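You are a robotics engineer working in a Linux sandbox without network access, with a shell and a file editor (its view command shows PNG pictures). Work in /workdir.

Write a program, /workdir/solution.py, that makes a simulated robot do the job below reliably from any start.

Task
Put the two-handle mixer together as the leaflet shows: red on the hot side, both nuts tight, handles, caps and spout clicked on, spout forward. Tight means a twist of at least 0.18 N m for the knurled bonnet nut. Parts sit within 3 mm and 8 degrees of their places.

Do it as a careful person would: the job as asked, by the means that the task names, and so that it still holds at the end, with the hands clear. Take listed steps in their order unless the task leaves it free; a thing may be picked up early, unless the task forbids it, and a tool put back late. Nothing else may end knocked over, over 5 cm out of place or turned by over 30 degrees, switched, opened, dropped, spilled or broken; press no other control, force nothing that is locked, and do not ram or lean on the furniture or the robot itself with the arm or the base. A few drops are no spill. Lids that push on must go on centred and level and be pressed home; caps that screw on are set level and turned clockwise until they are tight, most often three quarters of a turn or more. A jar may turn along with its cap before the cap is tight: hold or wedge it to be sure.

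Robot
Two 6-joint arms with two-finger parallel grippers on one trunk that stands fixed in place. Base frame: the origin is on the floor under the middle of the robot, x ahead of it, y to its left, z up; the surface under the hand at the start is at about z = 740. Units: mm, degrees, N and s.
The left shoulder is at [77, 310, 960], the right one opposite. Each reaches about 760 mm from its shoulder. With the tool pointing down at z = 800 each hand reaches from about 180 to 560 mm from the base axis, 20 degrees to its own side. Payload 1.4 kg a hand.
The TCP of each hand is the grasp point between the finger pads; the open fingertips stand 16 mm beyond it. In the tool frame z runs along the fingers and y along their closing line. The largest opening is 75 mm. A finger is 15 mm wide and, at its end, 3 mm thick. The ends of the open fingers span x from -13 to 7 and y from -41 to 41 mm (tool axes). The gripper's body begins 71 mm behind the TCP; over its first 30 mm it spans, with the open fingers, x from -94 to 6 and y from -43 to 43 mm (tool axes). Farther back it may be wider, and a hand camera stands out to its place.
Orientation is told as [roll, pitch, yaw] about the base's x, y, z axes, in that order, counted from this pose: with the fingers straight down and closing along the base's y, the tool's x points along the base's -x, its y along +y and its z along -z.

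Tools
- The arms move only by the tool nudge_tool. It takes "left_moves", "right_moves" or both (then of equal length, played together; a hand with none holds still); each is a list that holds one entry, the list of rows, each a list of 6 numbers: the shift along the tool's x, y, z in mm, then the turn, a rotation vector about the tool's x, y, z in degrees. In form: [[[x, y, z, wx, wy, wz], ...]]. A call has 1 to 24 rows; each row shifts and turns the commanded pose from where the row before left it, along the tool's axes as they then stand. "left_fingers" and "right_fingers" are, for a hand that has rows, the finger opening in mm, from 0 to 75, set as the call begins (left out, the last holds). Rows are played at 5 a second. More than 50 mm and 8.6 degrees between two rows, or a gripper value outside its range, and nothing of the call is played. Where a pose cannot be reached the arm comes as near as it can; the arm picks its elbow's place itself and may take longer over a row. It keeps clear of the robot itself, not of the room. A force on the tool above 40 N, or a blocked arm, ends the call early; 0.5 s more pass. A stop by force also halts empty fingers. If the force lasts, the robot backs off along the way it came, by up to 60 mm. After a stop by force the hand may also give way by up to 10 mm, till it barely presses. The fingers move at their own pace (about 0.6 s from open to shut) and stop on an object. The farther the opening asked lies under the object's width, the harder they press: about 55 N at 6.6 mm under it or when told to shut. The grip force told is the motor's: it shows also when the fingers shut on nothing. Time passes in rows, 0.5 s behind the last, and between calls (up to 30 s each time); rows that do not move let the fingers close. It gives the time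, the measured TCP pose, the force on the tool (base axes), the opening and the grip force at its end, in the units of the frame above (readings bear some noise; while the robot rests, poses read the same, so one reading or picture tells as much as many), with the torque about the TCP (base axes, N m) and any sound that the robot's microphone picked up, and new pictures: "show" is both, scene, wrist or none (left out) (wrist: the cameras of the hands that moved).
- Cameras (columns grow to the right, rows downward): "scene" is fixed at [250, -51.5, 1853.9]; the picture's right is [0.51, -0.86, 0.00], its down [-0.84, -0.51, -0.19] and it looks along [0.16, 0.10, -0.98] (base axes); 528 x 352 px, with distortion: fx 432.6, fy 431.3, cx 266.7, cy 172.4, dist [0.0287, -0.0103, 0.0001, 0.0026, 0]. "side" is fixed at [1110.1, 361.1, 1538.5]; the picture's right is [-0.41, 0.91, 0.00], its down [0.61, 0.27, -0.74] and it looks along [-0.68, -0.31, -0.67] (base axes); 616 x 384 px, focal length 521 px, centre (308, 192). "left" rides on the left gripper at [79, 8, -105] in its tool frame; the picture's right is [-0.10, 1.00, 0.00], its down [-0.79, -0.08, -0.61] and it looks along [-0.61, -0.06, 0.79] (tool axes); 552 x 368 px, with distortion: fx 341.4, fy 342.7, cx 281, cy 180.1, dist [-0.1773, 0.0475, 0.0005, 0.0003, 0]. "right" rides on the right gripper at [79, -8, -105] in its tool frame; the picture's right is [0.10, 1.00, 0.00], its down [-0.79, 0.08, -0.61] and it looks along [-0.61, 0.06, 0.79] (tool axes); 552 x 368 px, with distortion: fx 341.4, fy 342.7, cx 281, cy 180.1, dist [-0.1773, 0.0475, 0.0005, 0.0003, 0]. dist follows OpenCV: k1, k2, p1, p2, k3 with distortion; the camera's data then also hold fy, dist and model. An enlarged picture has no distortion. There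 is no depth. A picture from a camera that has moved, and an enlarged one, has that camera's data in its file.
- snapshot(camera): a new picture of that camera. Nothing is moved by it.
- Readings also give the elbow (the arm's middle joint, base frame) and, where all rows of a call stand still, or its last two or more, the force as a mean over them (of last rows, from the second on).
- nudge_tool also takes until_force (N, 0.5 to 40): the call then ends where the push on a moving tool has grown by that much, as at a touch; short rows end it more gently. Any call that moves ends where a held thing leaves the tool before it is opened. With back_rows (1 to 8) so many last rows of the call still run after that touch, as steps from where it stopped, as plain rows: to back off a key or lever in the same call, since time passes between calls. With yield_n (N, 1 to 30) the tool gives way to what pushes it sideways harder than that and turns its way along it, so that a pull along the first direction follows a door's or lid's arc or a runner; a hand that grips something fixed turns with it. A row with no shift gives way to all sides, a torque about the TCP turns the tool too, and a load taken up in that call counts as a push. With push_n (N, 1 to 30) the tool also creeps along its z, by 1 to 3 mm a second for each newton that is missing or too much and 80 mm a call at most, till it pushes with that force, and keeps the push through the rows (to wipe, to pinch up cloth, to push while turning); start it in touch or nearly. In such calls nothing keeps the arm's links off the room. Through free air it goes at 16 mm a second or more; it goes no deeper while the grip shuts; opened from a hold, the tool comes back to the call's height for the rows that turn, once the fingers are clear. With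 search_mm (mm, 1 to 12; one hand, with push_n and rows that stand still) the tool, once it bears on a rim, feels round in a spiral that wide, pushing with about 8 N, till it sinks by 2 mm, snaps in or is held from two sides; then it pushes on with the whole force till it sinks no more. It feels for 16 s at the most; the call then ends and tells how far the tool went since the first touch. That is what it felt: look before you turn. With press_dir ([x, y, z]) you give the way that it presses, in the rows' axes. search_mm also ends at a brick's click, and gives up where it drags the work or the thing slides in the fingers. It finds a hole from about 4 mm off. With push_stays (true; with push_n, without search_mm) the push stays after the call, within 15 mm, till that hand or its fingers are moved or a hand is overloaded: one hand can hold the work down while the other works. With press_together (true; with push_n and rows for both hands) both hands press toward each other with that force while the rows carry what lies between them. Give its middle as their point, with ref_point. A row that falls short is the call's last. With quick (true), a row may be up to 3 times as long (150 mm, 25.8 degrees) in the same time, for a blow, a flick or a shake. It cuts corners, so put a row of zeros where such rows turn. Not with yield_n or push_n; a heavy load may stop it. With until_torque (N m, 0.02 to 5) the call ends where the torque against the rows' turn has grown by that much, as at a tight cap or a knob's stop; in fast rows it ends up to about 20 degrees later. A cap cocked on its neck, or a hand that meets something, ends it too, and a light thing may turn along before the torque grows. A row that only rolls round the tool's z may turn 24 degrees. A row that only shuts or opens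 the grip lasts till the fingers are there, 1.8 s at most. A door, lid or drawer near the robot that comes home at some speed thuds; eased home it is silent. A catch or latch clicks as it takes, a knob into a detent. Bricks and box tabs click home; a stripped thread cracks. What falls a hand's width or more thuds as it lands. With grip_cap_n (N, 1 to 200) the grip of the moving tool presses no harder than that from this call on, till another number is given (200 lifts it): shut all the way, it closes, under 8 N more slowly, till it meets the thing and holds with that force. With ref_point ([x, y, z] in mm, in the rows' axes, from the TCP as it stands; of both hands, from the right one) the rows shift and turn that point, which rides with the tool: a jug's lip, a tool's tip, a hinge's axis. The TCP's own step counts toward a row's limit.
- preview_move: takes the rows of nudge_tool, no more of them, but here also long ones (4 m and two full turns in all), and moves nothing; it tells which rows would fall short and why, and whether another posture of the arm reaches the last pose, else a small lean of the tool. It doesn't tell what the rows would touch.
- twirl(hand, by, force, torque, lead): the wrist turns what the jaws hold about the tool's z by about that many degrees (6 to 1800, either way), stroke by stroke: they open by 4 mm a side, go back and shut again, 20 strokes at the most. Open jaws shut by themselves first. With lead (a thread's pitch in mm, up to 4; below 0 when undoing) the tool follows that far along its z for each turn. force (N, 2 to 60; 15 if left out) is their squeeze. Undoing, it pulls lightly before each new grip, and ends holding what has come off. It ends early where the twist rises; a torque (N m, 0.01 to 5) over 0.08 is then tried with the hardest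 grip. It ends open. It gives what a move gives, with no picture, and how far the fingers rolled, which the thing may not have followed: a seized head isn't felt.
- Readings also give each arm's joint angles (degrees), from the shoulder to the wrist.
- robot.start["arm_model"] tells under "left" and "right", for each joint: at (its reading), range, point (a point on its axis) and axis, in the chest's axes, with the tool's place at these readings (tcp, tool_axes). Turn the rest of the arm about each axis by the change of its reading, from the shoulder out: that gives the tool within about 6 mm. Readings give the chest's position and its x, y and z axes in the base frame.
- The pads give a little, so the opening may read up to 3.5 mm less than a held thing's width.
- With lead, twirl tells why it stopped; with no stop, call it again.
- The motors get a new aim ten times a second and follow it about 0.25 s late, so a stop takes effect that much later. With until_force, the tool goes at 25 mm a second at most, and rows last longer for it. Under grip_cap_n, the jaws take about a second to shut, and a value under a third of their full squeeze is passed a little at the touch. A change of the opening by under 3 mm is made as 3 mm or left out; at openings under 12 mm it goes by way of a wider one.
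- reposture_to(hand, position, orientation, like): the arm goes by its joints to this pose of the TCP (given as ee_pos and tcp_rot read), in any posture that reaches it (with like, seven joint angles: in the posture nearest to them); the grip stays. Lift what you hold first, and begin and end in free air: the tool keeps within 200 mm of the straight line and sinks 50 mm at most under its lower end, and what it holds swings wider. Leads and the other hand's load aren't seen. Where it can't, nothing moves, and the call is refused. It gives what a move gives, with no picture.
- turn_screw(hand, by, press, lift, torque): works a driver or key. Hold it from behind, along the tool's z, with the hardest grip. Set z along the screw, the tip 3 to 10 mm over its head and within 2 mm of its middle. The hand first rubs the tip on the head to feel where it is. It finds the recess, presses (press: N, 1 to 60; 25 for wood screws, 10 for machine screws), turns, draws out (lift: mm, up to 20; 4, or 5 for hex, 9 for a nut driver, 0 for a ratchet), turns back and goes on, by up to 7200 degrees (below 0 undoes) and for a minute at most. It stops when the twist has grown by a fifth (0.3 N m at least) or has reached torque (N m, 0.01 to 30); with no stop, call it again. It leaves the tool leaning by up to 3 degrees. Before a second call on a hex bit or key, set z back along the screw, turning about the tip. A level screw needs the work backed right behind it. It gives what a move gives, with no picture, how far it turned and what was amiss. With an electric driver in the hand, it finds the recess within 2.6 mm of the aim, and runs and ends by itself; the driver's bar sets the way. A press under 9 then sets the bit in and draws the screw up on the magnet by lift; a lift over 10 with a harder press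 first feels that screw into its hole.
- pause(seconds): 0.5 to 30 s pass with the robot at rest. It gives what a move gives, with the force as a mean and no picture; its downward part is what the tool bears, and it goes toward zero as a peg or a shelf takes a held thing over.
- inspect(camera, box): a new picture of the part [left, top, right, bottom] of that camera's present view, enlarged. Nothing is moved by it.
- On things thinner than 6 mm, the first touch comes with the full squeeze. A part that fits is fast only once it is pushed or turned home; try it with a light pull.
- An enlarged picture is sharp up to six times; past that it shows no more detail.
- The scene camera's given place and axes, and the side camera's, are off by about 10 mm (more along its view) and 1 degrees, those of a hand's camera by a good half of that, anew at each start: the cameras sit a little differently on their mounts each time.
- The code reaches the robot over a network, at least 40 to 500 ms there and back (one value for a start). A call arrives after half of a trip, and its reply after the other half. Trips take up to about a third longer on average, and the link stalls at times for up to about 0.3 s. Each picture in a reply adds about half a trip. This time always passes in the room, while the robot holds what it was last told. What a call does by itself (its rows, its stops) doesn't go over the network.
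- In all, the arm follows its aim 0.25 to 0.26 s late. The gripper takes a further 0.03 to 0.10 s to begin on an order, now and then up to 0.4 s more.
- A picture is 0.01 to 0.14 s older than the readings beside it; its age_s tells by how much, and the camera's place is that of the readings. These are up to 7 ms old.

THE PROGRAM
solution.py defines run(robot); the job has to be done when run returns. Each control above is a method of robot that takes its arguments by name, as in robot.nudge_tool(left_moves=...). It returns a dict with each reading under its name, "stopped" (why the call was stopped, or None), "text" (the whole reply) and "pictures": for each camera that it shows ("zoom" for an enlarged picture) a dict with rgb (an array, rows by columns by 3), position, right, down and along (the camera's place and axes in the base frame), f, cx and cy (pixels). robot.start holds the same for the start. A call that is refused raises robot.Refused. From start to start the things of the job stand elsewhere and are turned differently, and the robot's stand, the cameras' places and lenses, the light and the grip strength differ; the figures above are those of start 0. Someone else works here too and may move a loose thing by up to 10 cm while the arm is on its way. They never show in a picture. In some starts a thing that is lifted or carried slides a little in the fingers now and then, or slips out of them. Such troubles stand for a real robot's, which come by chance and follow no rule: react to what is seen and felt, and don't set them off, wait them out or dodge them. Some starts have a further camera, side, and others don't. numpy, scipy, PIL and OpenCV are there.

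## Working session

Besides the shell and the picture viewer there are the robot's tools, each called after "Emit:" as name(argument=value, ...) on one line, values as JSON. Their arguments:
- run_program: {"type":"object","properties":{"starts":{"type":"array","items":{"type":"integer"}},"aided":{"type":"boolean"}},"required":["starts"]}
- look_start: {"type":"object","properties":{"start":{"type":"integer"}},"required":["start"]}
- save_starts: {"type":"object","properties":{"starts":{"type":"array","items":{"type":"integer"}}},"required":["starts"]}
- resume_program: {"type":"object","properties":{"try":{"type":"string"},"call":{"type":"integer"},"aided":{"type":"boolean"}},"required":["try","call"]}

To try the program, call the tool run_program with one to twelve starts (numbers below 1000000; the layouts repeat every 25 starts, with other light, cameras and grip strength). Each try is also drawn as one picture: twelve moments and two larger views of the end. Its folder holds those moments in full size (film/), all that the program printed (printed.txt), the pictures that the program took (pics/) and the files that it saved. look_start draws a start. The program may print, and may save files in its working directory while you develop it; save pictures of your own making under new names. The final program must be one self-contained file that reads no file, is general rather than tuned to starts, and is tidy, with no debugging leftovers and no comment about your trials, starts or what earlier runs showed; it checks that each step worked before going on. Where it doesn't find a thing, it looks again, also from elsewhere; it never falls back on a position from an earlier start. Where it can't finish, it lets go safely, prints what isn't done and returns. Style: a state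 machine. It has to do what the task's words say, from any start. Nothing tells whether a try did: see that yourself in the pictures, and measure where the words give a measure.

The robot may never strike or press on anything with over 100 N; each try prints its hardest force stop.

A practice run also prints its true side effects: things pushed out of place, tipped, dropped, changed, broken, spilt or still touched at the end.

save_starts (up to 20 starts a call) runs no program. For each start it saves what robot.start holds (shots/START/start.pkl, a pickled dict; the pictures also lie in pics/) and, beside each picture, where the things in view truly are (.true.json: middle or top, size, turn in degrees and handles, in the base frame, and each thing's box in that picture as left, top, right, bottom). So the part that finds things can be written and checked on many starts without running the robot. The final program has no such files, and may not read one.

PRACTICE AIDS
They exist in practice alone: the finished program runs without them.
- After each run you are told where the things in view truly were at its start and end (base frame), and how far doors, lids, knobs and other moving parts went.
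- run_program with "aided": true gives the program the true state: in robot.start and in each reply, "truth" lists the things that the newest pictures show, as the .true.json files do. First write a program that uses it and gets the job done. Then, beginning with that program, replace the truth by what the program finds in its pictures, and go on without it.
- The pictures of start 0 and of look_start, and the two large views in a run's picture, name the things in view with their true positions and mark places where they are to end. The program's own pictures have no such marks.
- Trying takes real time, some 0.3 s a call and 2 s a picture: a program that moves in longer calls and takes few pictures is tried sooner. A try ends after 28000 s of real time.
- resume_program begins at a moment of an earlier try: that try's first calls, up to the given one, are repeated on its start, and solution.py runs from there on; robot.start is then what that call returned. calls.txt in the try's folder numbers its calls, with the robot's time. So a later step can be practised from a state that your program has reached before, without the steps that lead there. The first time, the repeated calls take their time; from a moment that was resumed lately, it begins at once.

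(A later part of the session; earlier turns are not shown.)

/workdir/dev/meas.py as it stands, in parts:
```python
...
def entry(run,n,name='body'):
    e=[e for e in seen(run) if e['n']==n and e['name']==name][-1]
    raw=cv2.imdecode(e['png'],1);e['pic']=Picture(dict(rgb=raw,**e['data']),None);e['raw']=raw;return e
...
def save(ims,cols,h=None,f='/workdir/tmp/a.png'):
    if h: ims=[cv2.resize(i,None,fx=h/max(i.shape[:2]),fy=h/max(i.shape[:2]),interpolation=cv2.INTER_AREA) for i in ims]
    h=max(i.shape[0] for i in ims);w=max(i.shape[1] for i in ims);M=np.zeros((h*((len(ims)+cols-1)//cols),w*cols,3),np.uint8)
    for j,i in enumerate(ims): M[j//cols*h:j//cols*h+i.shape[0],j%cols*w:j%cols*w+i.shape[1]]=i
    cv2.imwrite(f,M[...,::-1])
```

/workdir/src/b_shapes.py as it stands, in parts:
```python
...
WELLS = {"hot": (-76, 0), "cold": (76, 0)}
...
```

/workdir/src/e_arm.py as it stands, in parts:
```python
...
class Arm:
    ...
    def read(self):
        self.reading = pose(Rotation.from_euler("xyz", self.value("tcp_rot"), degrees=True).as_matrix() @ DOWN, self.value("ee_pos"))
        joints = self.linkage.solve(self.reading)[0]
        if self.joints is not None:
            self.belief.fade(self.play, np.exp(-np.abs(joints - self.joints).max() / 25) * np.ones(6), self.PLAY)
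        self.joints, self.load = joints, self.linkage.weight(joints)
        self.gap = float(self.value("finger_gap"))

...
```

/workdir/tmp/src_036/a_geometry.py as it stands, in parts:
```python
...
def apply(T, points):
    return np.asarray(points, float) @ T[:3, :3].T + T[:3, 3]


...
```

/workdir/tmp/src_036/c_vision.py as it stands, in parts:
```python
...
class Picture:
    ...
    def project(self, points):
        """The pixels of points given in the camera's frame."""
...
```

View /workdir/tmp/a.png

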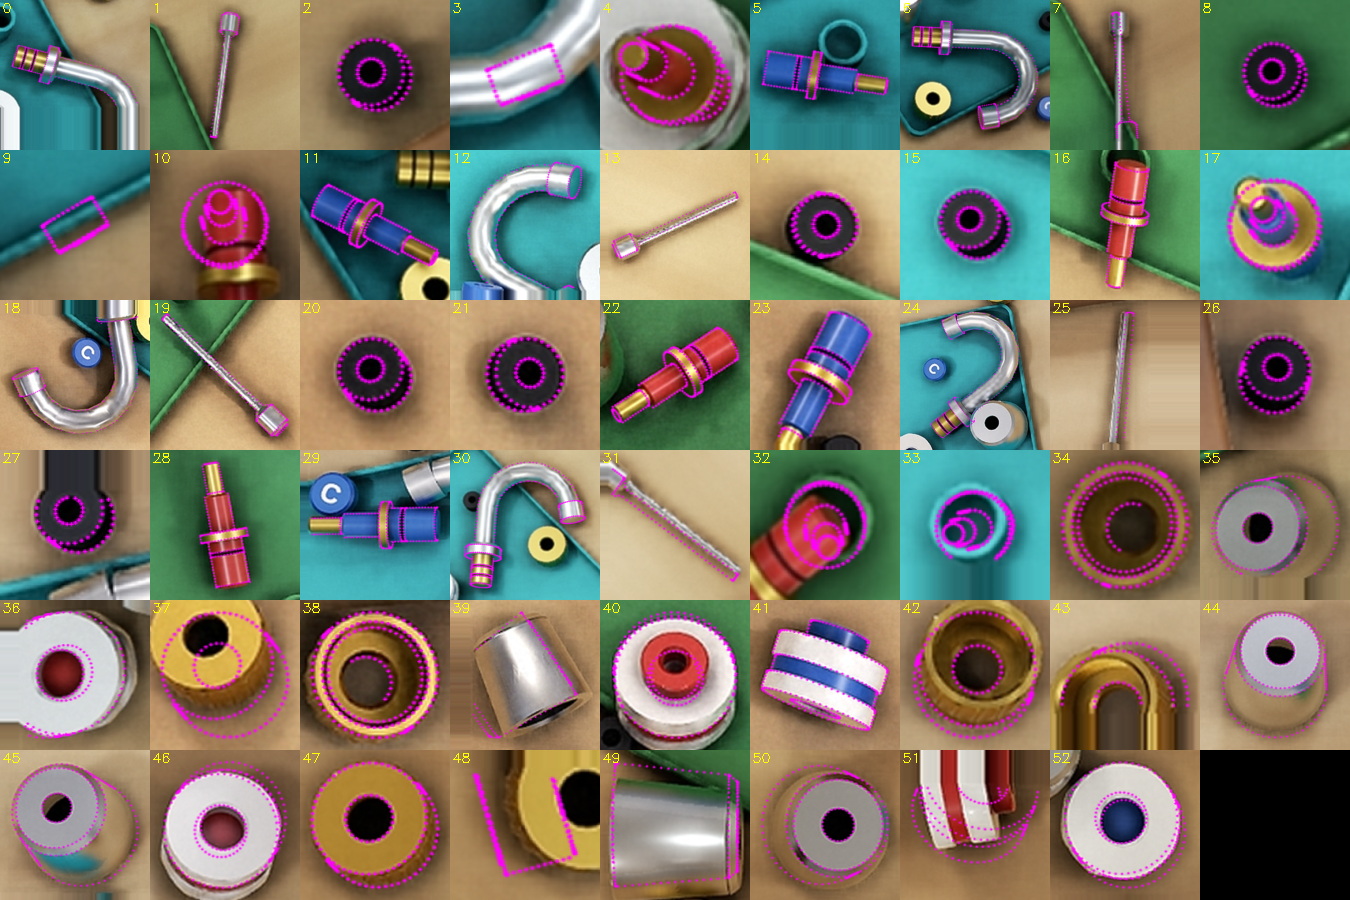

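```bash
cd /workdir; grep -h INSPECT runs/036_start*/log.txt | grep -v seat | python3 -c "
import sys,re,numpy as np,collections
np.set_printoptions(precision=1,suppress=True)
D=collections.defaultdict(list)
for l in sys.stdin:
    k=l.split('INSPECT')[1].split('[')[0].split()[-1];D[k].append([float(x) for x in re.findall(r'-?\d+\.?\d*',l.split('[')[1])])
for k,v in D.items(): v=np.array(v);print(k,len(v),'min',v.min(0),'max',v.max(0))
"; awk '/INSERT \[.cold seat/{c++} c>=1' runs/036_start24/log.txt | grep "lower\|settle" | head -9 | cut -c1-100
cat > tmp/w1.py <<'P'
exec(open('dev/meas.py').read())
ims=[]
for run in ['036_start%d'%s for s in (2,3,4,7,9,18,24)]:
    L=open(f'runs/{run}/log.txt').read().split('\n');ns=[int(l.split()[0]) for l in L if '== FETCH' in l and ('cold seat' in l or 'hot cartridge' in l)][:2]
    for n in ns:
        e=entry(run,n);T=e['T']
        for at in WELLS.values():
            u=e['pic'].project(apply(T,(*at,80)));s=int(e['pic'].focal[0]/1050*17)
            ims.append(cv2.resize(cv2.getRectSubPix(e['raw'],(2*s,2*s),tuple(u)),(110,110),interpolation=cv2.INTER_CUBIC))
save(ims,12)
P
python3 tmp/w1.py
```

```text
cartridge 14 min [-0.2 -0.2 -0.6 -0.3 -0.3 -0. ] max [ 0.2  0.2 -0.2  0.1  0.3  0. ]
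nut 12 min [-0.2 -0.1 -0.8 -0.4 -0.2 -0.1] max [0.2 0.2 0.6 0.4 0.3 0.1]
bell 12 min [-0.5 -0.6 -1.1 -0.4 -0.9 -0.1] max [ 0.4  0.6 -0.8  0.1  0.5  0.2]
handle 12 min [-0.4 -0.2 -1.3 -0.5 -0.3 -0.1] max [ 0.3  0.5 -0.2  0.2  0.2  0.5]
cap 12 min [-0.4 -0.1 -1.9 -0.4 -0.2 -0.1] max [ 0.3  0.7 -0.2  0.2  0.1  0.5]
spout 6 min [-0.1 -0.1 -0.3 -0.5  0.1  0.3] max [ 0.1  0.1  0.1 -0.   0.4  1.5]
rod 5 min [-0.  -0.  -1.8 -2.  -0.1 -0.3] max [ 0.1  0.1 -0.9  0.2  2.9  0.2]
318    settle 8 [ 0.3  1.5 -0.9] [-0.  -0.2 -0.   0.  -0.3 -0. ]
319    lower 86.1 [-0.2  2.  87.3] [ 0.2 -0.1  0.4]
320    lower 83.1 [-0.5  2.6 85.5] [1.1 0.1 1.3]
321    lower 80.1 [-0.5  1.4 84. ] [ 0.  -0.4  1.3]
322    lower 77.1 [-0.5  1.3 83.8] [0.7 0.2 3.9]
323    lower 74.1 [-0.2  1.1 82.7] [0.2 0.5 6.6]
324    lower 71.1 [-0.2  1.1 82.7] [0.4 1.1 8.3]
```

View /workdir/tmp/a.png

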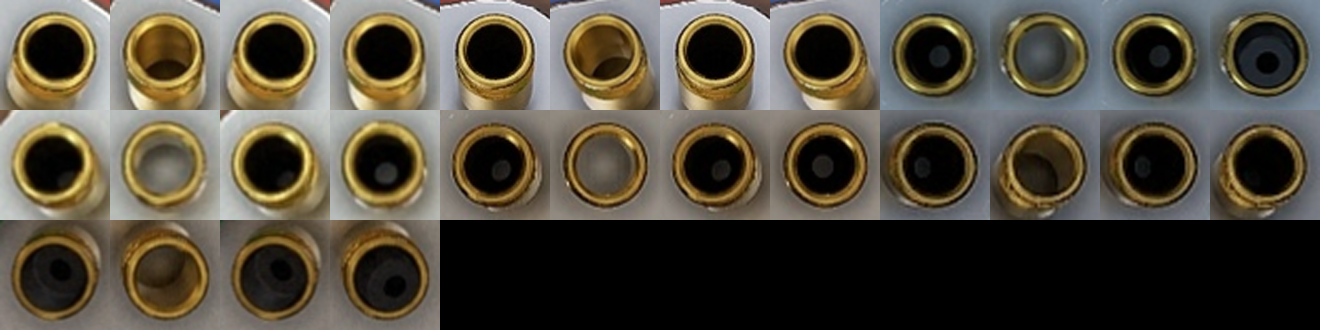

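```bash
cd /workdir && wc -l src/*.py && cat src/a_geometry.py src/b_shapes.py src/c_vision.py
```

```text
  158 src/a_geometry.py
  244 src/b_shapes.py
  155 src/c_vision.py
  130 src/d_belief.py
  179 src/e_arm.py
  200 src/f_bench.py
  195 src/g_survey.py
  122 src/h_body.py
  271 src/i_parts.py
  121 src/j_job.py
 1775 total
"""Puts the two-handle mixer together in the order of its leaflet.

The arms are soft and their readings are degrees off, so the work goes by sight: edge models of
the parts are fitted to the pictures, and one Kalman filter holds the arms' errors, the cameras'
mounts and the places of all things. The body is first drawn near and turned to face the robot,
where both hands can work on it from above. Units: mm, degrees, N, N m.
"""
import math
from collections import Counter, defaultdict
from dataclasses import dataclass
from functools import cache, cached_property

import cv2
import numpy as np
from scipy.spatial import ConvexHull
from scipy.spatial.transform import Rotation

TABLE = 740.0
SIDES = {"left": 1, "right": -1}


# ---------------------------------------------------------------- geometry

DOWN = np.diag([-1.0, 1.0, -1.0])
UP = np.array([0.0, 0.0, 1.0])


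def rot(vector):
    x, y, z = np.radians(vector)
    angle = math.sqrt(x * x + y * y + z * z) + 1e-12
    K = np.array([[0, -z, y], [z, 0, -x], [-y, x, 0]]) / angle
    return np.eye(3) + math.sin(angle) * K + (1 - math.cos(angle)) * K @ K


def rotvec(R):
    return np.degrees(Rotation.from_matrix(R).as_rotvec())


def pose(R, place):
    T = np.eye(4)
    T[:3, :3], T[:3, 3] = R, place
    return T


def shift(x=0.0, y=0.0, z=0.0):
    return pose(np.eye(3), (x, y, z))


def flat(x, y, z, yaw=0.0):
    return pose(rot((0, 0, yaw)), (x, y, z))


def twist(v):
    return pose(rot(v[3:]), v[:3])


def untwist(T):
    return np.r_[T[:3, 3], rotvec(T[:3, :3])]


def inverse(T):
    return pose(T[:3, :3].T, -T[:3, :3].T @ T[:3, 3])


def apply(T, points):
    return np.asarray(points, float) @ T[:3, :3].T + T[:3, 3]


def length(v):
    return np.linalg.norm(v, axis=-1)


def unit(v):
    return v / np.maximum(length(v)[..., None], 1e-9)


def wrap(angle):
    return (angle + 180) % 360 - 180


def bearing(v):
    return math.degrees(math.atan2(v[1], v[0]))


def tilt(T):
    return math.degrees(math.acos(np.clip(T[2, 2], -1, 1)))


def aim(yaw, lean):
    """A hand's orientation: fingers down, tipped forward by lean, and turned to face yaw."""
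    return rot((0, 0, yaw)) @ rot((0, -lean, 0)) @ DOWN


def between(A, B, step, turn):
    """The poses on the straight way from A to B, without A."""
    move = untwist(inverse(A) @ B)
    count = math.ceil(max(length(move[:3]) / step, length(move[3:]) / turn, 1e-6))
    return [A @ twist(move * (i + 1) / count) for i in range(count)]


class Linkage:
    """One arm's joints as its motors read them."""

    REST = np.array([0, 0, 90, 90, 90, 0.0])
    LOW = np.array([-148, -88, 2, -88, 2, -118.0])
    HIGH = np.array([173, 118, 175, 88, 178, 118.0])
    STIFFNESS = np.radians([80, 80, 80, 10, 10, 10])
    MASSES = np.array([1.4, 1.0, 0.45, 0.4, 0.7])

    def __init__(self, side, height):
        self.side = side
        self.foot = np.array([60, 300 * side, height])
        self.pivots = self.foot + [[0, 0, 0], [20, 0, 0], [20, 0, 264], [265, 0, 324], [265, 0, 250], [265, 0, 250]]
        self.axes = np.array([[0, 0, -side], [0, 1, 0], [0, 1, 0], [0, 1, 0], [side, 0, 0], [0, 0, side]], float)
        self.tool = pose(DOWN, self.foot + [221, 0, 83.7])

    def forward(self, joints):
        """The tool's pose, and each joint's pivot and axis."""
        T, pivots, axes = np.eye(4), [], []
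        for pivot, axis, angle in zip(self.pivots, self.axes, joints - self.REST):
            pivots.append(apply(T, pivot))
            axes.append(T[:3, :3] @ axis)
            R = rot(axis * angle)
            T = T @ pose(R, pivot - R @ pivot)
        return T @ self.tool, np.array(pivots), np.array(axes)

    def solve(self, T):
        """The joints for a pose, and by how much (mm or degrees) they stay inside their limits."""
        R = T[:3, :3]
        wrist = T[:3, 3] - 166.3 * R[:, 2] - 44 * R[:, 0] - self.foot
        swing = bearing(wrist)
        local = rot((0, 0, -swing)) @ R
        sway = math.degrees(math.asin(np.clip(local[1, 2], -1, 1)))
        lean = math.degrees(math.atan2(local[0, 2], -local[2, 2]))
        out = math.hypot(*wrist[:2]) - 20 - 74 * math.sin(math.radians(lean))
        up = wrist[2] + 74 * math.cos(math.radians(lean))
        upper, fore = 264.0, math.hypot(245, 60)
        spare = upper + fore - math.hypot(out, up)
        span = np.clip(math.hypot(out, up), 20, upper + fore - 1e-6)
        elbow = math.degrees(math.acos((span**2 - upper**2 - fore**2) / (2 * upper * fore))) + bearing((245, 60))
        shoulder = 90 - bearing((out, up)) - math.degrees(math.acos((upper**2 + span**2 - fore**2) / (2 * upper * span)))
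        roll = bearing(((rot((0, -lean, 0)) @ rot((sway, 0, 0))).T @ local @ DOWN)[:, 0])
        joints = np.array([-self.side * swing, shoulder, elbow, 180 - lean - shoulder - elbow,
                           90 + self.side * sway, self.side * roll])
        return joints, min(spare, (joints - self.LOW).min(), (self.HIGH - joints).min())

    def weight(self, joints):
        """The torque that the arm's own weight puts on each joint."""
        T, pivots, axes = self.forward(joints)
        middles = np.array([pivots[1:3].mean(0), pivots[2:4].mean(0), pivots[3], pivots[4], apply(T, (-40, 0, -100))])
        moments = np.cross(middles - pivots[:, None], -9.81e-3 * self.MASSES[:, None] * UP)
        return (np.einsum("jkc,jc->jk", moments, axes) * np.triu(np.ones((6, 5)), -1)).sum(1)

    def jacobian(self, joints, point):
        """Joint torques for each unit of force at a point and of torque."""
        _, pivots, axes = self.forward(joints)
        return np.c_[np.cross(axes, point - pivots) / 1000, axes]


# ---------------------------------------------------------------- shapes


def box(low, high):
    return np.array([(x, y, z) for x in (low[0], high[0]) for y in (low[1], high[1]) for z in (low[2], high[2])], float)


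def circle(radius, z=0.0, at=(0, 0), count=16):
    angles = np.linspace(0, 2 * np.pi, count, endpoint=False)
    return np.c_[at[0] + radius * np.cos(angles), at[1] + radius * np.sin(angles), np.full(count, z)]


def rounded(x, y, radii, z):
    """The outline of a rectangle of half sizes x and y with round corners."""
    points = []
    for k, ((sx, sy), r) in enumerate(zip(((1, 1), (-1, 1), (-1, -1), (1, -1)), radii)):
        for angle in np.radians(np.linspace(0, 90, 7) + 90 * k):
            points.append((sx * (x - r) + r * math.cos(angle), sy * (y - r) + r * math.sin(angle), z))
    return points + points[:1]


class Shape:
    """A thing's edges, round sides and solids, in its own frame."""

    def __init__(self):
        self.edges = np.zeros((0, 7))    # point, direction, trust
        self.sides = np.zeros((0, 8))    # point on the axis, axis, radius, slope
        self.solids = []                 # bounding planes, and the profile of a turned solid
        self.faces = []                  # the triangles of the other solids

    def line(self, points, step=2.0, trust=1.0):
        points = np.array(points, float)
        for a, b in zip(points[:-1], points[1:]):
            count = math.ceil(length(b - a) / step - 1e-6)
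            u = (np.arange(count)[:, None] + 0.5) / max(count, 1)
            self.edges = np.r_[self.edges, np.c_[a + u * (b - a), np.tile([*unit(b - a), trust], (count, 1))]]
        return self

    def ring(self, radius, z, at=(0, 0), trust=1.0, frame=np.eye(4)):
        count = int(np.clip(radius * 4, 20, 56))
        points, along = circle(radius, z, at, count), np.cross(UP, circle(1, count=count))
        self.edges = np.r_[self.edges, np.c_[apply(frame, points), along @ frame[:3, :3].T, np.full(count, trust)]]
        return self

    def rings(self, *rings):
        """Rings round the z axis, each as radius, z and perhaps trust."""
        for radius, z, *trust in rings:
            self.ring(radius, z, (0, 0), *trust)
        return self

    def tube(self, a, b, first, last, step=2.0):
        a, b = np.array(a, float), np.array(b, float)
        count = math.ceil(length(b - a) / step)
        u = (np.arange(count)[:, None] + 0.5) / count
        self.sides = np.r_[self.sides, np.c_[a + u * (b - a), np.tile(unit(b - a), (count, 1)),
                                             first + u * (last - first), np.full(count, (last - first) / length(b - a))]]
        return self

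    def hull(self, points, profile=None, pad=0.0):
        hull = ConvexHull(points)
        self.solids.append((np.unique(hull.equations.round(4), axis=0) - (0, 0, 0, pad), profile))
        if profile is None:
            self.faces += list(points[hull.simplices])
        return self

    def turned(self, profile, bore=(0, 0), at=(0, 0), shown=True):
        """A solid of (radius, z) pairs from the bottom up; bore is its hole's radius and floor."""
        profile = np.array(profile, float)
        for (r0, z0), (r1, z1) in zip(profile[:-1], profile[1:]):
            if shown and z1 - z0 > 2.4:
                self.tube((*at, z0), (*at, z1), r0, r1, 1.5 if z1 - z0 < 30 else 3)
        r = profile[:, 0].max()
        return self.hull(box((at[0] - r, at[1] - r, profile[0, 1]), (at[0] + r, at[1] + r, profile[-1, 1])),
                         (np.array(at), profile, bore))

    @cached_property
    def skin(self):
        """Points all over the solids, about 4 mm apart."""
        points = []
        for a, b, c in self.faces:
            u = np.linspace(0, 1, math.ceil(max(length(b - a), length(c - a), length(c - b)) / 3) + 1)
            u, v = (each[np.add.outer(u, u) < 1.001][:, None] for each in np.meshgrid(u, u))
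            points.append(a + u * (b - a) + v * (c - a))
        if points:
            points = np.concatenate(points)
            points = [points[np.unique((points / 5).round(), axis=0, return_index=True)[1]]]
        for at, outer, (bore, _) in (profile for _, profile in self.solids if profile):
            outer = np.r_[outer, [(bore, outer[-1, 1])]]
            for a, b in zip(outer[:-1], outer[1:]):
                for radius, z in np.linspace(a, b, math.ceil(length(b - a) / 4), endpoint=False):
                    points.append(circle(radius, z, at, math.ceil(radius * 1.6)))
        return np.concatenate(points)

    @cached_property
    def ball(self):
        middle = (self.skin.min(0) + self.skin.max(0)) / 2
        return middle, length(self.skin - middle).max()

    def contour(self, eye):
        """Edge points, their directions and trust, with the round sides' outlines as seen from eye."""
        centre, axis, radius, slope = self.sides[:, :3], self.sides[:, 3:6], self.sides[:, 6:7], self.sides[:, 7:]
        height = ((eye - centre) * axis).sum(1, keepdims=True)
        toward = eye - centre - height * axis
        cos = np.clip((radius + slope * height) / (length(toward)[:, None] + 1e-9), -1, 1)
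        toward = unit(toward)
        lines = [self.edges]
        for sign in (1, -1):
            out = cos * toward + sign * np.sqrt(1 - cos * cos) * np.cross(axis, toward)
            lines.append(np.c_[centre + radius * out, unit(axis + slope * out), np.abs(cos) < 0.98])
        lines = np.concatenate(lines)
        return lines[:, :3], lines[:, 3:6], lines[:, 6]

    def hides(self, points, eye, inset=0.35):
        """Which points the solids, shrunk by inset, cover from eye."""
        rays, hidden = eye - points, np.zeros(len(points), bool)
        for planes, profile in self.solids:
            rate = rays @ planes[:, :3].T
            rate[np.abs(rate) < 1e-9] = 1e-9
            cross = -(points @ planes[:, :3].T + planes[:, 3] + inset) / rate
            enter, leave = np.where(rate < 0, cross, 0).max(1).clip(0), np.where(rate > 0, cross, 1).min(1)
            hit = np.nonzero((enter < leave) & ~hidden)[0]
            if profile is not None and len(hit):
                at, outer, (bore, floor) = profile
                steps = enter[hit, None] + (leave - enter)[hit, None] * np.linspace(0, 1, 40) ** 1.5
                way = points[hit, None] + rays[hit, None] * steps[..., None]
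                r, z = length(way[..., :2] - at), way[..., 2]
                wall = np.minimum(*(np.interp(z + d, outer[:, 1], outer[:, 0]) for d in (-inset, inset)))
                hit = hit[((r < wall - inset) & ((r > bore + inset) | (z < floor - inset) | (bore == 0))).any(1)]
            hidden[hit] = True
        return hidden

    def distance(self, points):
        """How far each point lies outside the solids (never more than it truly does)."""
        least = np.full(len(points), np.inf)
        for planes, profile in self.solids:
            if profile is None:
                gap = (points @ planes[:, :3].T + planes[:, 3]).max(1)
            else:
                at, outer, _ = profile
                beside = length(points[:, :2] - at)[:, None] - np.maximum(outer[:-1, 0], outer[1:, 0])
                beyond = np.maximum(points[:, 2:] - outer[1:, 1], outer[:-1, 1] - points[:, 2:])
                gap = (np.hypot(beside.clip(0), beyond.clip(0)) + np.maximum(beside, beyond).clip(None, 0)).min(1)
            least = np.minimum(least, gap)
        return least


WELLS = {"hot": (-76, 0), "cold": (76, 0)}
GUIDE = (0, 23)
TRAY_FLOOR = 3.7
SOCKETS = {"green": {"hot cartridge": (0, 75), "rod": (70, 75)},
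           "teal": {"cold cartridge": (-5, 75), "spout": (65, 75)}}


def body_shape():
    shape = Shape().hull(box((-124.5, -54.5, 0), (124.5, 54.5, 35.5)))
    shape.line(rounded(124.8, 54.6, [0] * 4, 35.3), 8, 0.15)
    shape.line(rounded(105, 29.9, (12, 29.9, 29.9, 12), 49.5), 5, 0.15)
    shape.hull(np.array(rounded(105, 29.5, (12, 29, 29, 12), 38)[::3] + rounded(105, 29.5, (12, 29, 29, 12), 49.5)[::3]))
    for at in WELLS.values():
        x0, x1 = at[0] - 20.1, at[0] + 20.1
        shape.line([(x0, -50.4, 37.6), (x1, -50.4, 37.6), (x1, -35.1, 37.6), (x0, -35.1, 37.6), (x0, -50.4, 37.6)], 4)
        shape.line([(x0, -55.9, 12.9), (x1, -55.9, 12.9), (x1, -55.9, 27.4), (x0, -55.9, 27.4), (x0, -55.9, 12.9)], 5, 0.5)
        shape.turned([(11.8, 51), (11.8, 72), (12.2, 73), (12.2, 85)], (9, 55), at)
        shape.ring(8.5, 84, at).ring(11.3, 86, at).ring(11.8, 51, at, 0.3)
    shape.turned([(14.9, 51), (14.9, 75.5)], (9.5, 55)).ring(9.06, 75.5).ring(14, 76.5).ring(14.9, 51, trust=0.3)
    return shape.turned([(6.2, 51), (6.2, 72.5)], (4, 55), GUIDE).ring(6.2, 72.5, GUIDE).ring(4.3, 72.9, GUIDE)


@cache
def tray_shape(colour):
    shape = Shape()
    shape.line(rounded(110, 120, [10] * 4, 0.5), 8, 0.3).line(rounded(109, 119, [9] * 4, 9), 8, 0.3)
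    for sign in (-1, 1):
        shape.hull(box((-109, sign * 116, 0), (109, sign * 119.5, 9.5)))
        shape.hull(box((sign * 106, -119, 0), (sign * 109.5, 119, 9.5)))
    for name, at in SOCKETS[colour].items():
        radius, top = {"rod": (5.5, 28), "spout": (12.3, 26)}.get(name, (11.5, 11))
        shape.turned([(radius, TRAY_FLOOR), (radius, top)], (radius - 2.5, TRAY_FLOOR), at, shown=False)
    return shape


def spout_shape():
    shape = Shape().turned([(8.9, 0), (8.9, 25), (15.05, 25), (15.05, 32.2), (11.9, 35.1), (8.1, 35.1), (8.1, 68.6)])
    shape.rings((15.05, 25), (15.05, 32.2), (8.4, 0, 0.3), *((8.9, z, 0.3) for z in (6.2, 8.2, 14.2, 16.2)))
    frames = [shift(y=-35.9, z=68.6) @ twist((0, 0, 0, angle, 0, 0)) @ shift(y=35.9) for angle in np.linspace(0, 167, 13)]
    for a, b in zip(frames[:-1], frames[1:]):
        shape.tube(a[:3, 3], b[:3, 3], 8.1, 8.1, 4)
    for a, b in zip(frames[:-2:2], frames[2::2]):
        shape.hull(np.r_[apply(a, circle(7.9, count=8)), apply(b, circle(7.9, count=8))])
    end = frames[-1] @ twist((0, 0, -0.7, -1.2, 0, 0))
    shape.tube(end[:3, 3], apply(end, (0, 0, 13.8)), 10.25, 10.25).ring(10.25, 0, frame=end).ring(10.25, 13.8, frame=end)
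    return shape.hull(apply(end, np.r_[circle(10.2, count=10), circle(10.2, 13.8, count=10)]))


FINGER = ([(6, 0, 16), (6, 2.8, 16), (-5.7, 0, 16), (-5.7, 2, 16), (6, 0, -11), (6, 7.6, -11), (-29, 1, -11)],
          [(6, 0, -11), (6, 7.6, -11), (-29, 1, -11), (6, 2, -75), (6, 28, -75), (6, 28, -58), (-80, 4, -75), (-75, 4, -58)])


@cache
def finger_shape(gap):
    """The fingers as their own camera sees them."""
    shape = Shape()
    for sign in (-1, 1):
        def finger(*points):
            return (np.array(points) + (0, gap / 2, 0)) * (1, sign, 1)
        shape.line(finger((6, 3, 15), (6, 7.6, -11.2), (6, 22.2, -46.4)), 3)
        shape.line(finger((6, 2.4, 16), (6, 0, 16)), 0.6)
        shape.line(finger((5, 0, 16), (-5.7, 0, 16), (-23.8, 0.3, -5), (-50, 2.3, -33)), 2.5)
        shape.hull(finger(*FINGER[0])).hull(finger(*FINGER[1]))
    return shape.hull(box((-94, -43, -101), (6, 43, -68)))


@cache
def hand_shape(gap, side):
    """The room that a hand and its camera need."""
    shape = Shape()
    for sign in (-1, 1):
        for pad, points in zip((0, 2), FINGER):
            shape.hull((np.array(points) + (0, gap / 2, 0)) * (1, sign, 1), pad=pad)
    shape.hull(box((-94, -43, -101), (6, 43, -68)), pad=6).hull(box((-94, -45, -200), (20, 45, -101)), pad=6)
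    return shape.hull(box((20, 8 * side - 15, -130), (100, 8 * side + 15, -95)), pad=6)


BODY = body_shape()
SHAPES = {
    "seat": Shape().turned([(8.1, 0), (8.1, 9.3), (7.5, 10)], (3.2, 0)).rings((7.7, 9.7), (8, 0.5), (3.2, 10, 0.3)),
    "cartridge": Shape()
    .turned([(8.2, 0), (8.2, 23.4), (11.45, 23.4), (11.45, 27.2), (5.75, 27.2), (5.75, 46.2), (3.95, 46.2), (3.95, 61.5)])
    .rings((8.1, 1.2), (8.2, 15.85), (8.2, 17.7), (11.45, 23.4), (11.3, 27.2), (5.75, 27.6, 0.3), (3.95, 46.8), (3.05, 61.5)),
    "nut": Shape().turned([(16.25, 0), (16.25, 16.2), (15.65, 16.9)], (6.5, 0))
    .rings((15.65, 16.9), (6.55, 16.9), (16.25, 0.5, 0.3), (13.7, 0), (12.2, 0.3, 0.3)),
    "bell": Shape().turned([(24.9, 0), (20.9, 45.4), (18.2, 48.85)], (6.6, 0))
    .rings((18.2, 48.85), (6.6, 48.85), (20.9, 45.4, 0.3), (24.85, 0.6, 0.3), (19.3, 0)),
    "handle": Shape()
    .turned([(11.6, 0), (11.6, 8.2), (21.6, 8.2), (21.6, 17.3), (20.35, 17.3), (20.35, 24.1), (21.6, 24.1), (21.6, 30.3), (21.25, 30.9)],
            (8.45, 23.9))
    .rings((21.25, 30.9), (9.7, 30.9), (8.45, 23.9), (20.35, 17.3), (21.6, 24.1, 0.3), (21.6, 8.2, 0.3), (11.6, 0.4, 0.3), (4.2, 0.3, 0.3)),
    "cap": Shape().turned([(8.2, 0), (8.2, 7), (10.9, 7), (10.9, 14.45), (9.45, 16.05)])
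    .rings((10.9, 7), (10.9, 14.45), (9.45, 16.05, 0.3), (8.1, 1, 0.3)),
    "spout": spout_shape(),
    "rod": Shape().turned([(2.35, 0), (2.35, 80.7), (6.8, 85), (6.8, 98.1), (4.95, 100)])
    .rings((2.3, 0.2), (6.8, 85, 0.5), (6.8, 98.1), (4.95, 100)),
}

# ---------------------------------------------------------------- fitting shapes to pictures


def sample(image, pixels):
    pixels = pixels.astype(np.float32)
    return cv2.remap(image, pixels[..., 0], pixels[..., 1], cv2.INTER_LINEAR)


def edge_grain(image):
    """The way the edges run at each pixel, as cosine and sine of twice their angle."""
    gx, gy = (cv2.Sobel(image, cv2.CV_32F, *order, scale=1 / 8) for order in ((1, 0), (0, 1)))
    xx, yy, xy = (gx * gx).sum(2), (gy * gy).sum(2), (gx * gy).sum(2)
    peak = cv2.dilate(xx + yy, np.ones((3, 3))) + 25
    return np.dstack([(xx - yy) / peak, 2 * xy / peak])


class Picture:
    def __init__(self, data, camera):
        self.camera = camera
        self.image = cv2.GaussianBlur(np.asarray(data["rgb"], np.float32), (0, 0), 0.7)
        self.size = np.array(self.image.shape[1::-1])
        self.focal = np.array([data["f"], data.get("fy", data["f"])])
        self.centre = np.array([data["cx"], data["cy"]])
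        self.lens = np.array(data.get("dist", np.zeros(5)), float)
        self.grains = {}

    def project(self, points):
        """The pixels of points given in the camera's frame."""
        ray = points[..., :2] / np.maximum(points[..., 2:], 1.0)
        ray = ray / np.maximum(1, length(ray)[..., None] / 1.5)
        x, y = ray[..., 0], ray[..., 1]
        r2, (k1, k2, p1, p2, _) = x * x + y * y, self.lens
        scale = 1 + k1 * r2 + k2 * r2 * r2
        bent = np.stack([x * scale + 2 * p1 * x * y + p2 * (r2 + 2 * x * x),
                         y * scale + p1 * (r2 + 2 * y * y) + 2 * p2 * x * y], -1)
        return bent * self.focal + self.centre

    def shows(self, points, border=3):
        pixels = self.project(points)
        return (points[..., 2] > 20) & (pixels > border).all(-1) & (pixels < self.size - 1 - border).all(-1)

    def grain(self, blur):
        if not self.grains:
            self.grains[0] = edge_grain(self.image)
        if blur not in self.grains:
            self.grains[blur] = cv2.GaussianBlur(self.grains[0], (0, 0), blur) * math.hypot(1, blur)
        return self.grains[blur]


class Outline:
    """What a picture should show of a shape at pose T (in the camera's frame), behind the blockers."""

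    def __init__(self, picture, shape, T, blockers):
        eye = inverse(T)[:3, 3]
        points, along, trust = shape.contour(eye)
        seen = picture.shows(apply(T, points)) & (trust > 0)
        seen[seen] = ~shape.hides(points[seen], eye)
        for other, place in blockers:
            back = inverse(place)
            seen[seen] = ~other.hides(apply(back @ T, points[seen]), back[:3, 3], -0.4)
        self.points, self.trust = points[seen], trust[seen]
        spots = apply(T, self.points)
        self.pixels = picture.project(spots)
        way = unit(picture.project(apply(T, self.points + 0.1 * along[seen])) - self.pixels)
        self.normals = np.c_[-way[:, 1], way[:, 0]]
        self.grain = np.c_[self.normals[:, 0] ** 2 - self.normals[:, 1] ** 2, 2 * self.normals.prod(1)]
        motions = np.concatenate([np.tile(np.eye(3), (len(spots), 1, 1)), np.radians(np.cross(np.eye(3), self.points[:, None]))], 1)
        self.flow = (picture.project(spots[:, None] + 0.01 * motions @ T[:3, :3].T) - self.pixels[:, None]) * 100
        self.enough = len(spots) >= 14

    def agreement(self, picture, count):
        """How well the picture's edges run along the outline, which gains nothing by shrinking below count points."""
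        if not self.enough:
            return 0.0
        return float((sample(picture.grain(0), self.pixels[None])[0] * self.grain).sum() / max(len(self.points), 0.9 * count))


@dataclass
class Fit:
    T: np.ndarray          # the thing in the camera's frame
    weight: np.ndarray     # how firmly the edges fix each small motion of it
    pull: np.ndarray       # which way they would still draw it
    score: float

    def doubt(self, shape, picture):
        """The errors that tenths of a millimetre in the shape's sizes cause, mostly in distance and in tilt toward the camera."""
        middle, radius = shape.ball
        sight = middle - inverse(self.T)[:3, 3]
        axes = np.linalg.svd(sight[None])[2][1:] * 0.6 / radius
        errors = np.r_[[[*(0.2 * sight / radius), 0, 0, 0]], np.c_[np.cross(middle, axes), np.degrees(axes)]]
        return errors.T @ errors + np.eye(6) * max(0.08, 0.25 * length(sight) / picture.focal[0]) ** 2


def refine(picture, shape, T, expected, firmness, blockers, count):
    """Draws a pose onto the nearest edges, held by the expected pose, in which count edge points show."""
    for reach in (3, 2, 2):
        outline = Outline(picture, shape, T, blockers)
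        if not outline.enough:
            return Fit(T, np.zeros((6, 6)), np.zeros(6), 0.0)
        steps = np.arange(-reach - 1, reach + 1.1, 0.5)
        colours = sample(picture.image, outline.pixels[:, None] + outline.normals[:, None] * steps[:, None])
        change = length(colours[:, 2:] - colours[:, :-2])
        before, here, after = change[:, :-2], change[:, 1:-1], change[:, 2:]
        offsets = steps[2:-2] + 0.25 * (before - after) / np.minimum(before - 2 * here + after, -1e-3)
        strength = ((here >= before) & (here > after)) * here**3 / (here**2 + 64) / (here.max(1, keepdims=True) + 1e-3)
        A = np.einsum("nkc,nc->nk", outline.flow, outline.normals)
        move, rows, home = np.zeros(6), np.arange(len(A)), untwist(inverse(T) @ expected)
        for width in (0.6 * reach, 0.4 * reach, 0.3 * reach, 0.5):
            weights = strength / (1 + ((offsets - (A @ move)[:, None]) / width) ** 2) ** 2
            best = weights.argmax(1)
            weights = weights[rows, best] * outline.trust
            weight, pull = A.T @ (A * weights[:, None]), A.T @ (weights * offsets[rows, best])
            move = np.linalg.solve(weight + firmness, pull + firmness @ home)
        T = T @ twist(move)
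    return Fit(T, weight, pull - weight @ move, Outline(picture, shape, T, blockers).agreement(picture, count))


def locate(picture, shape, expected, spread, blockers=(), count=1200):
    """The pose that best explains the picture's edges, searched within the covariance spread."""
    outline = Outline(picture, shape, expected, blockers)
    if not outline.enough:
        return Fit(expected, np.zeros((6, 6)), np.zeros(6), 0.0)
    rng, firmness = np.random.default_rng(0), np.linalg.inv(spread)
    some = rng.permutation(len(outline.points))[:220]
    points, grain = outline.points[some].astype(np.float32), outline.grain[some].astype(np.float32)
    root = np.linalg.cholesky(spread)
    flow = np.swapaxes(outline.flow[some], 1, 2).reshape(-1, 6) @ root
    values, axes = np.linalg.eigh(flow.T @ flow / len(some))
    pixels, root = np.sqrt(np.maximum(values, 1e-9)), root @ axes
    guesses, span = np.r_[np.zeros((1, 6)), rng.normal(size=(count, 6)) * 1.2], pixels.max() / 4
    while True:
        moves = guesses @ root.T
        turns = expected[:3, :3] @ Rotation.from_rotvec(np.radians(moves[:, 3:])).as_matrix()
        spots = points @ np.swapaxes(turns, 1, 2).astype(np.float32) + apply(expected, moves[:, :3])[:, None].astype(np.float32)
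        blur = max(b for b in (0, 1, 2, 3, 4, 6) if b <= span * 0.8)
        scores = (sample(picture.grain(blur), picture.project(spots)) * grain).sum(2).mean(1) - 0.004 * (guesses**2).sum(1)
        best = []
        for i in np.argsort(-scores)[:300]:
            if len(best) < 24 and (not best or length((guesses[best] - guesses[i]) * pixels).min() > max(span * 0.7, 1.5)):
                best.append(i)
        guesses = guesses[best]
        if span < 1:
            break
        parents = guesses[(rng.random(count) ** 2 * len(best)).astype(int)]
        guesses = np.r_[guesses, parents + rng.normal(size=(count, 6)) * np.minimum(span / pixels, 0.6)]
        span *= 0.6

    def worth(fit):
        off = untwist(inverse(expected) @ fit.T)
        return fit.score - 0.004 * off @ firmness @ off

    starts = [expected] + [expected @ twist(root @ guess) for guess in guesses[:3]]
    return max((refine(picture, shape, T, expected, firmness, blockers, len(outline.points)) for T in starts), key=worth)
```

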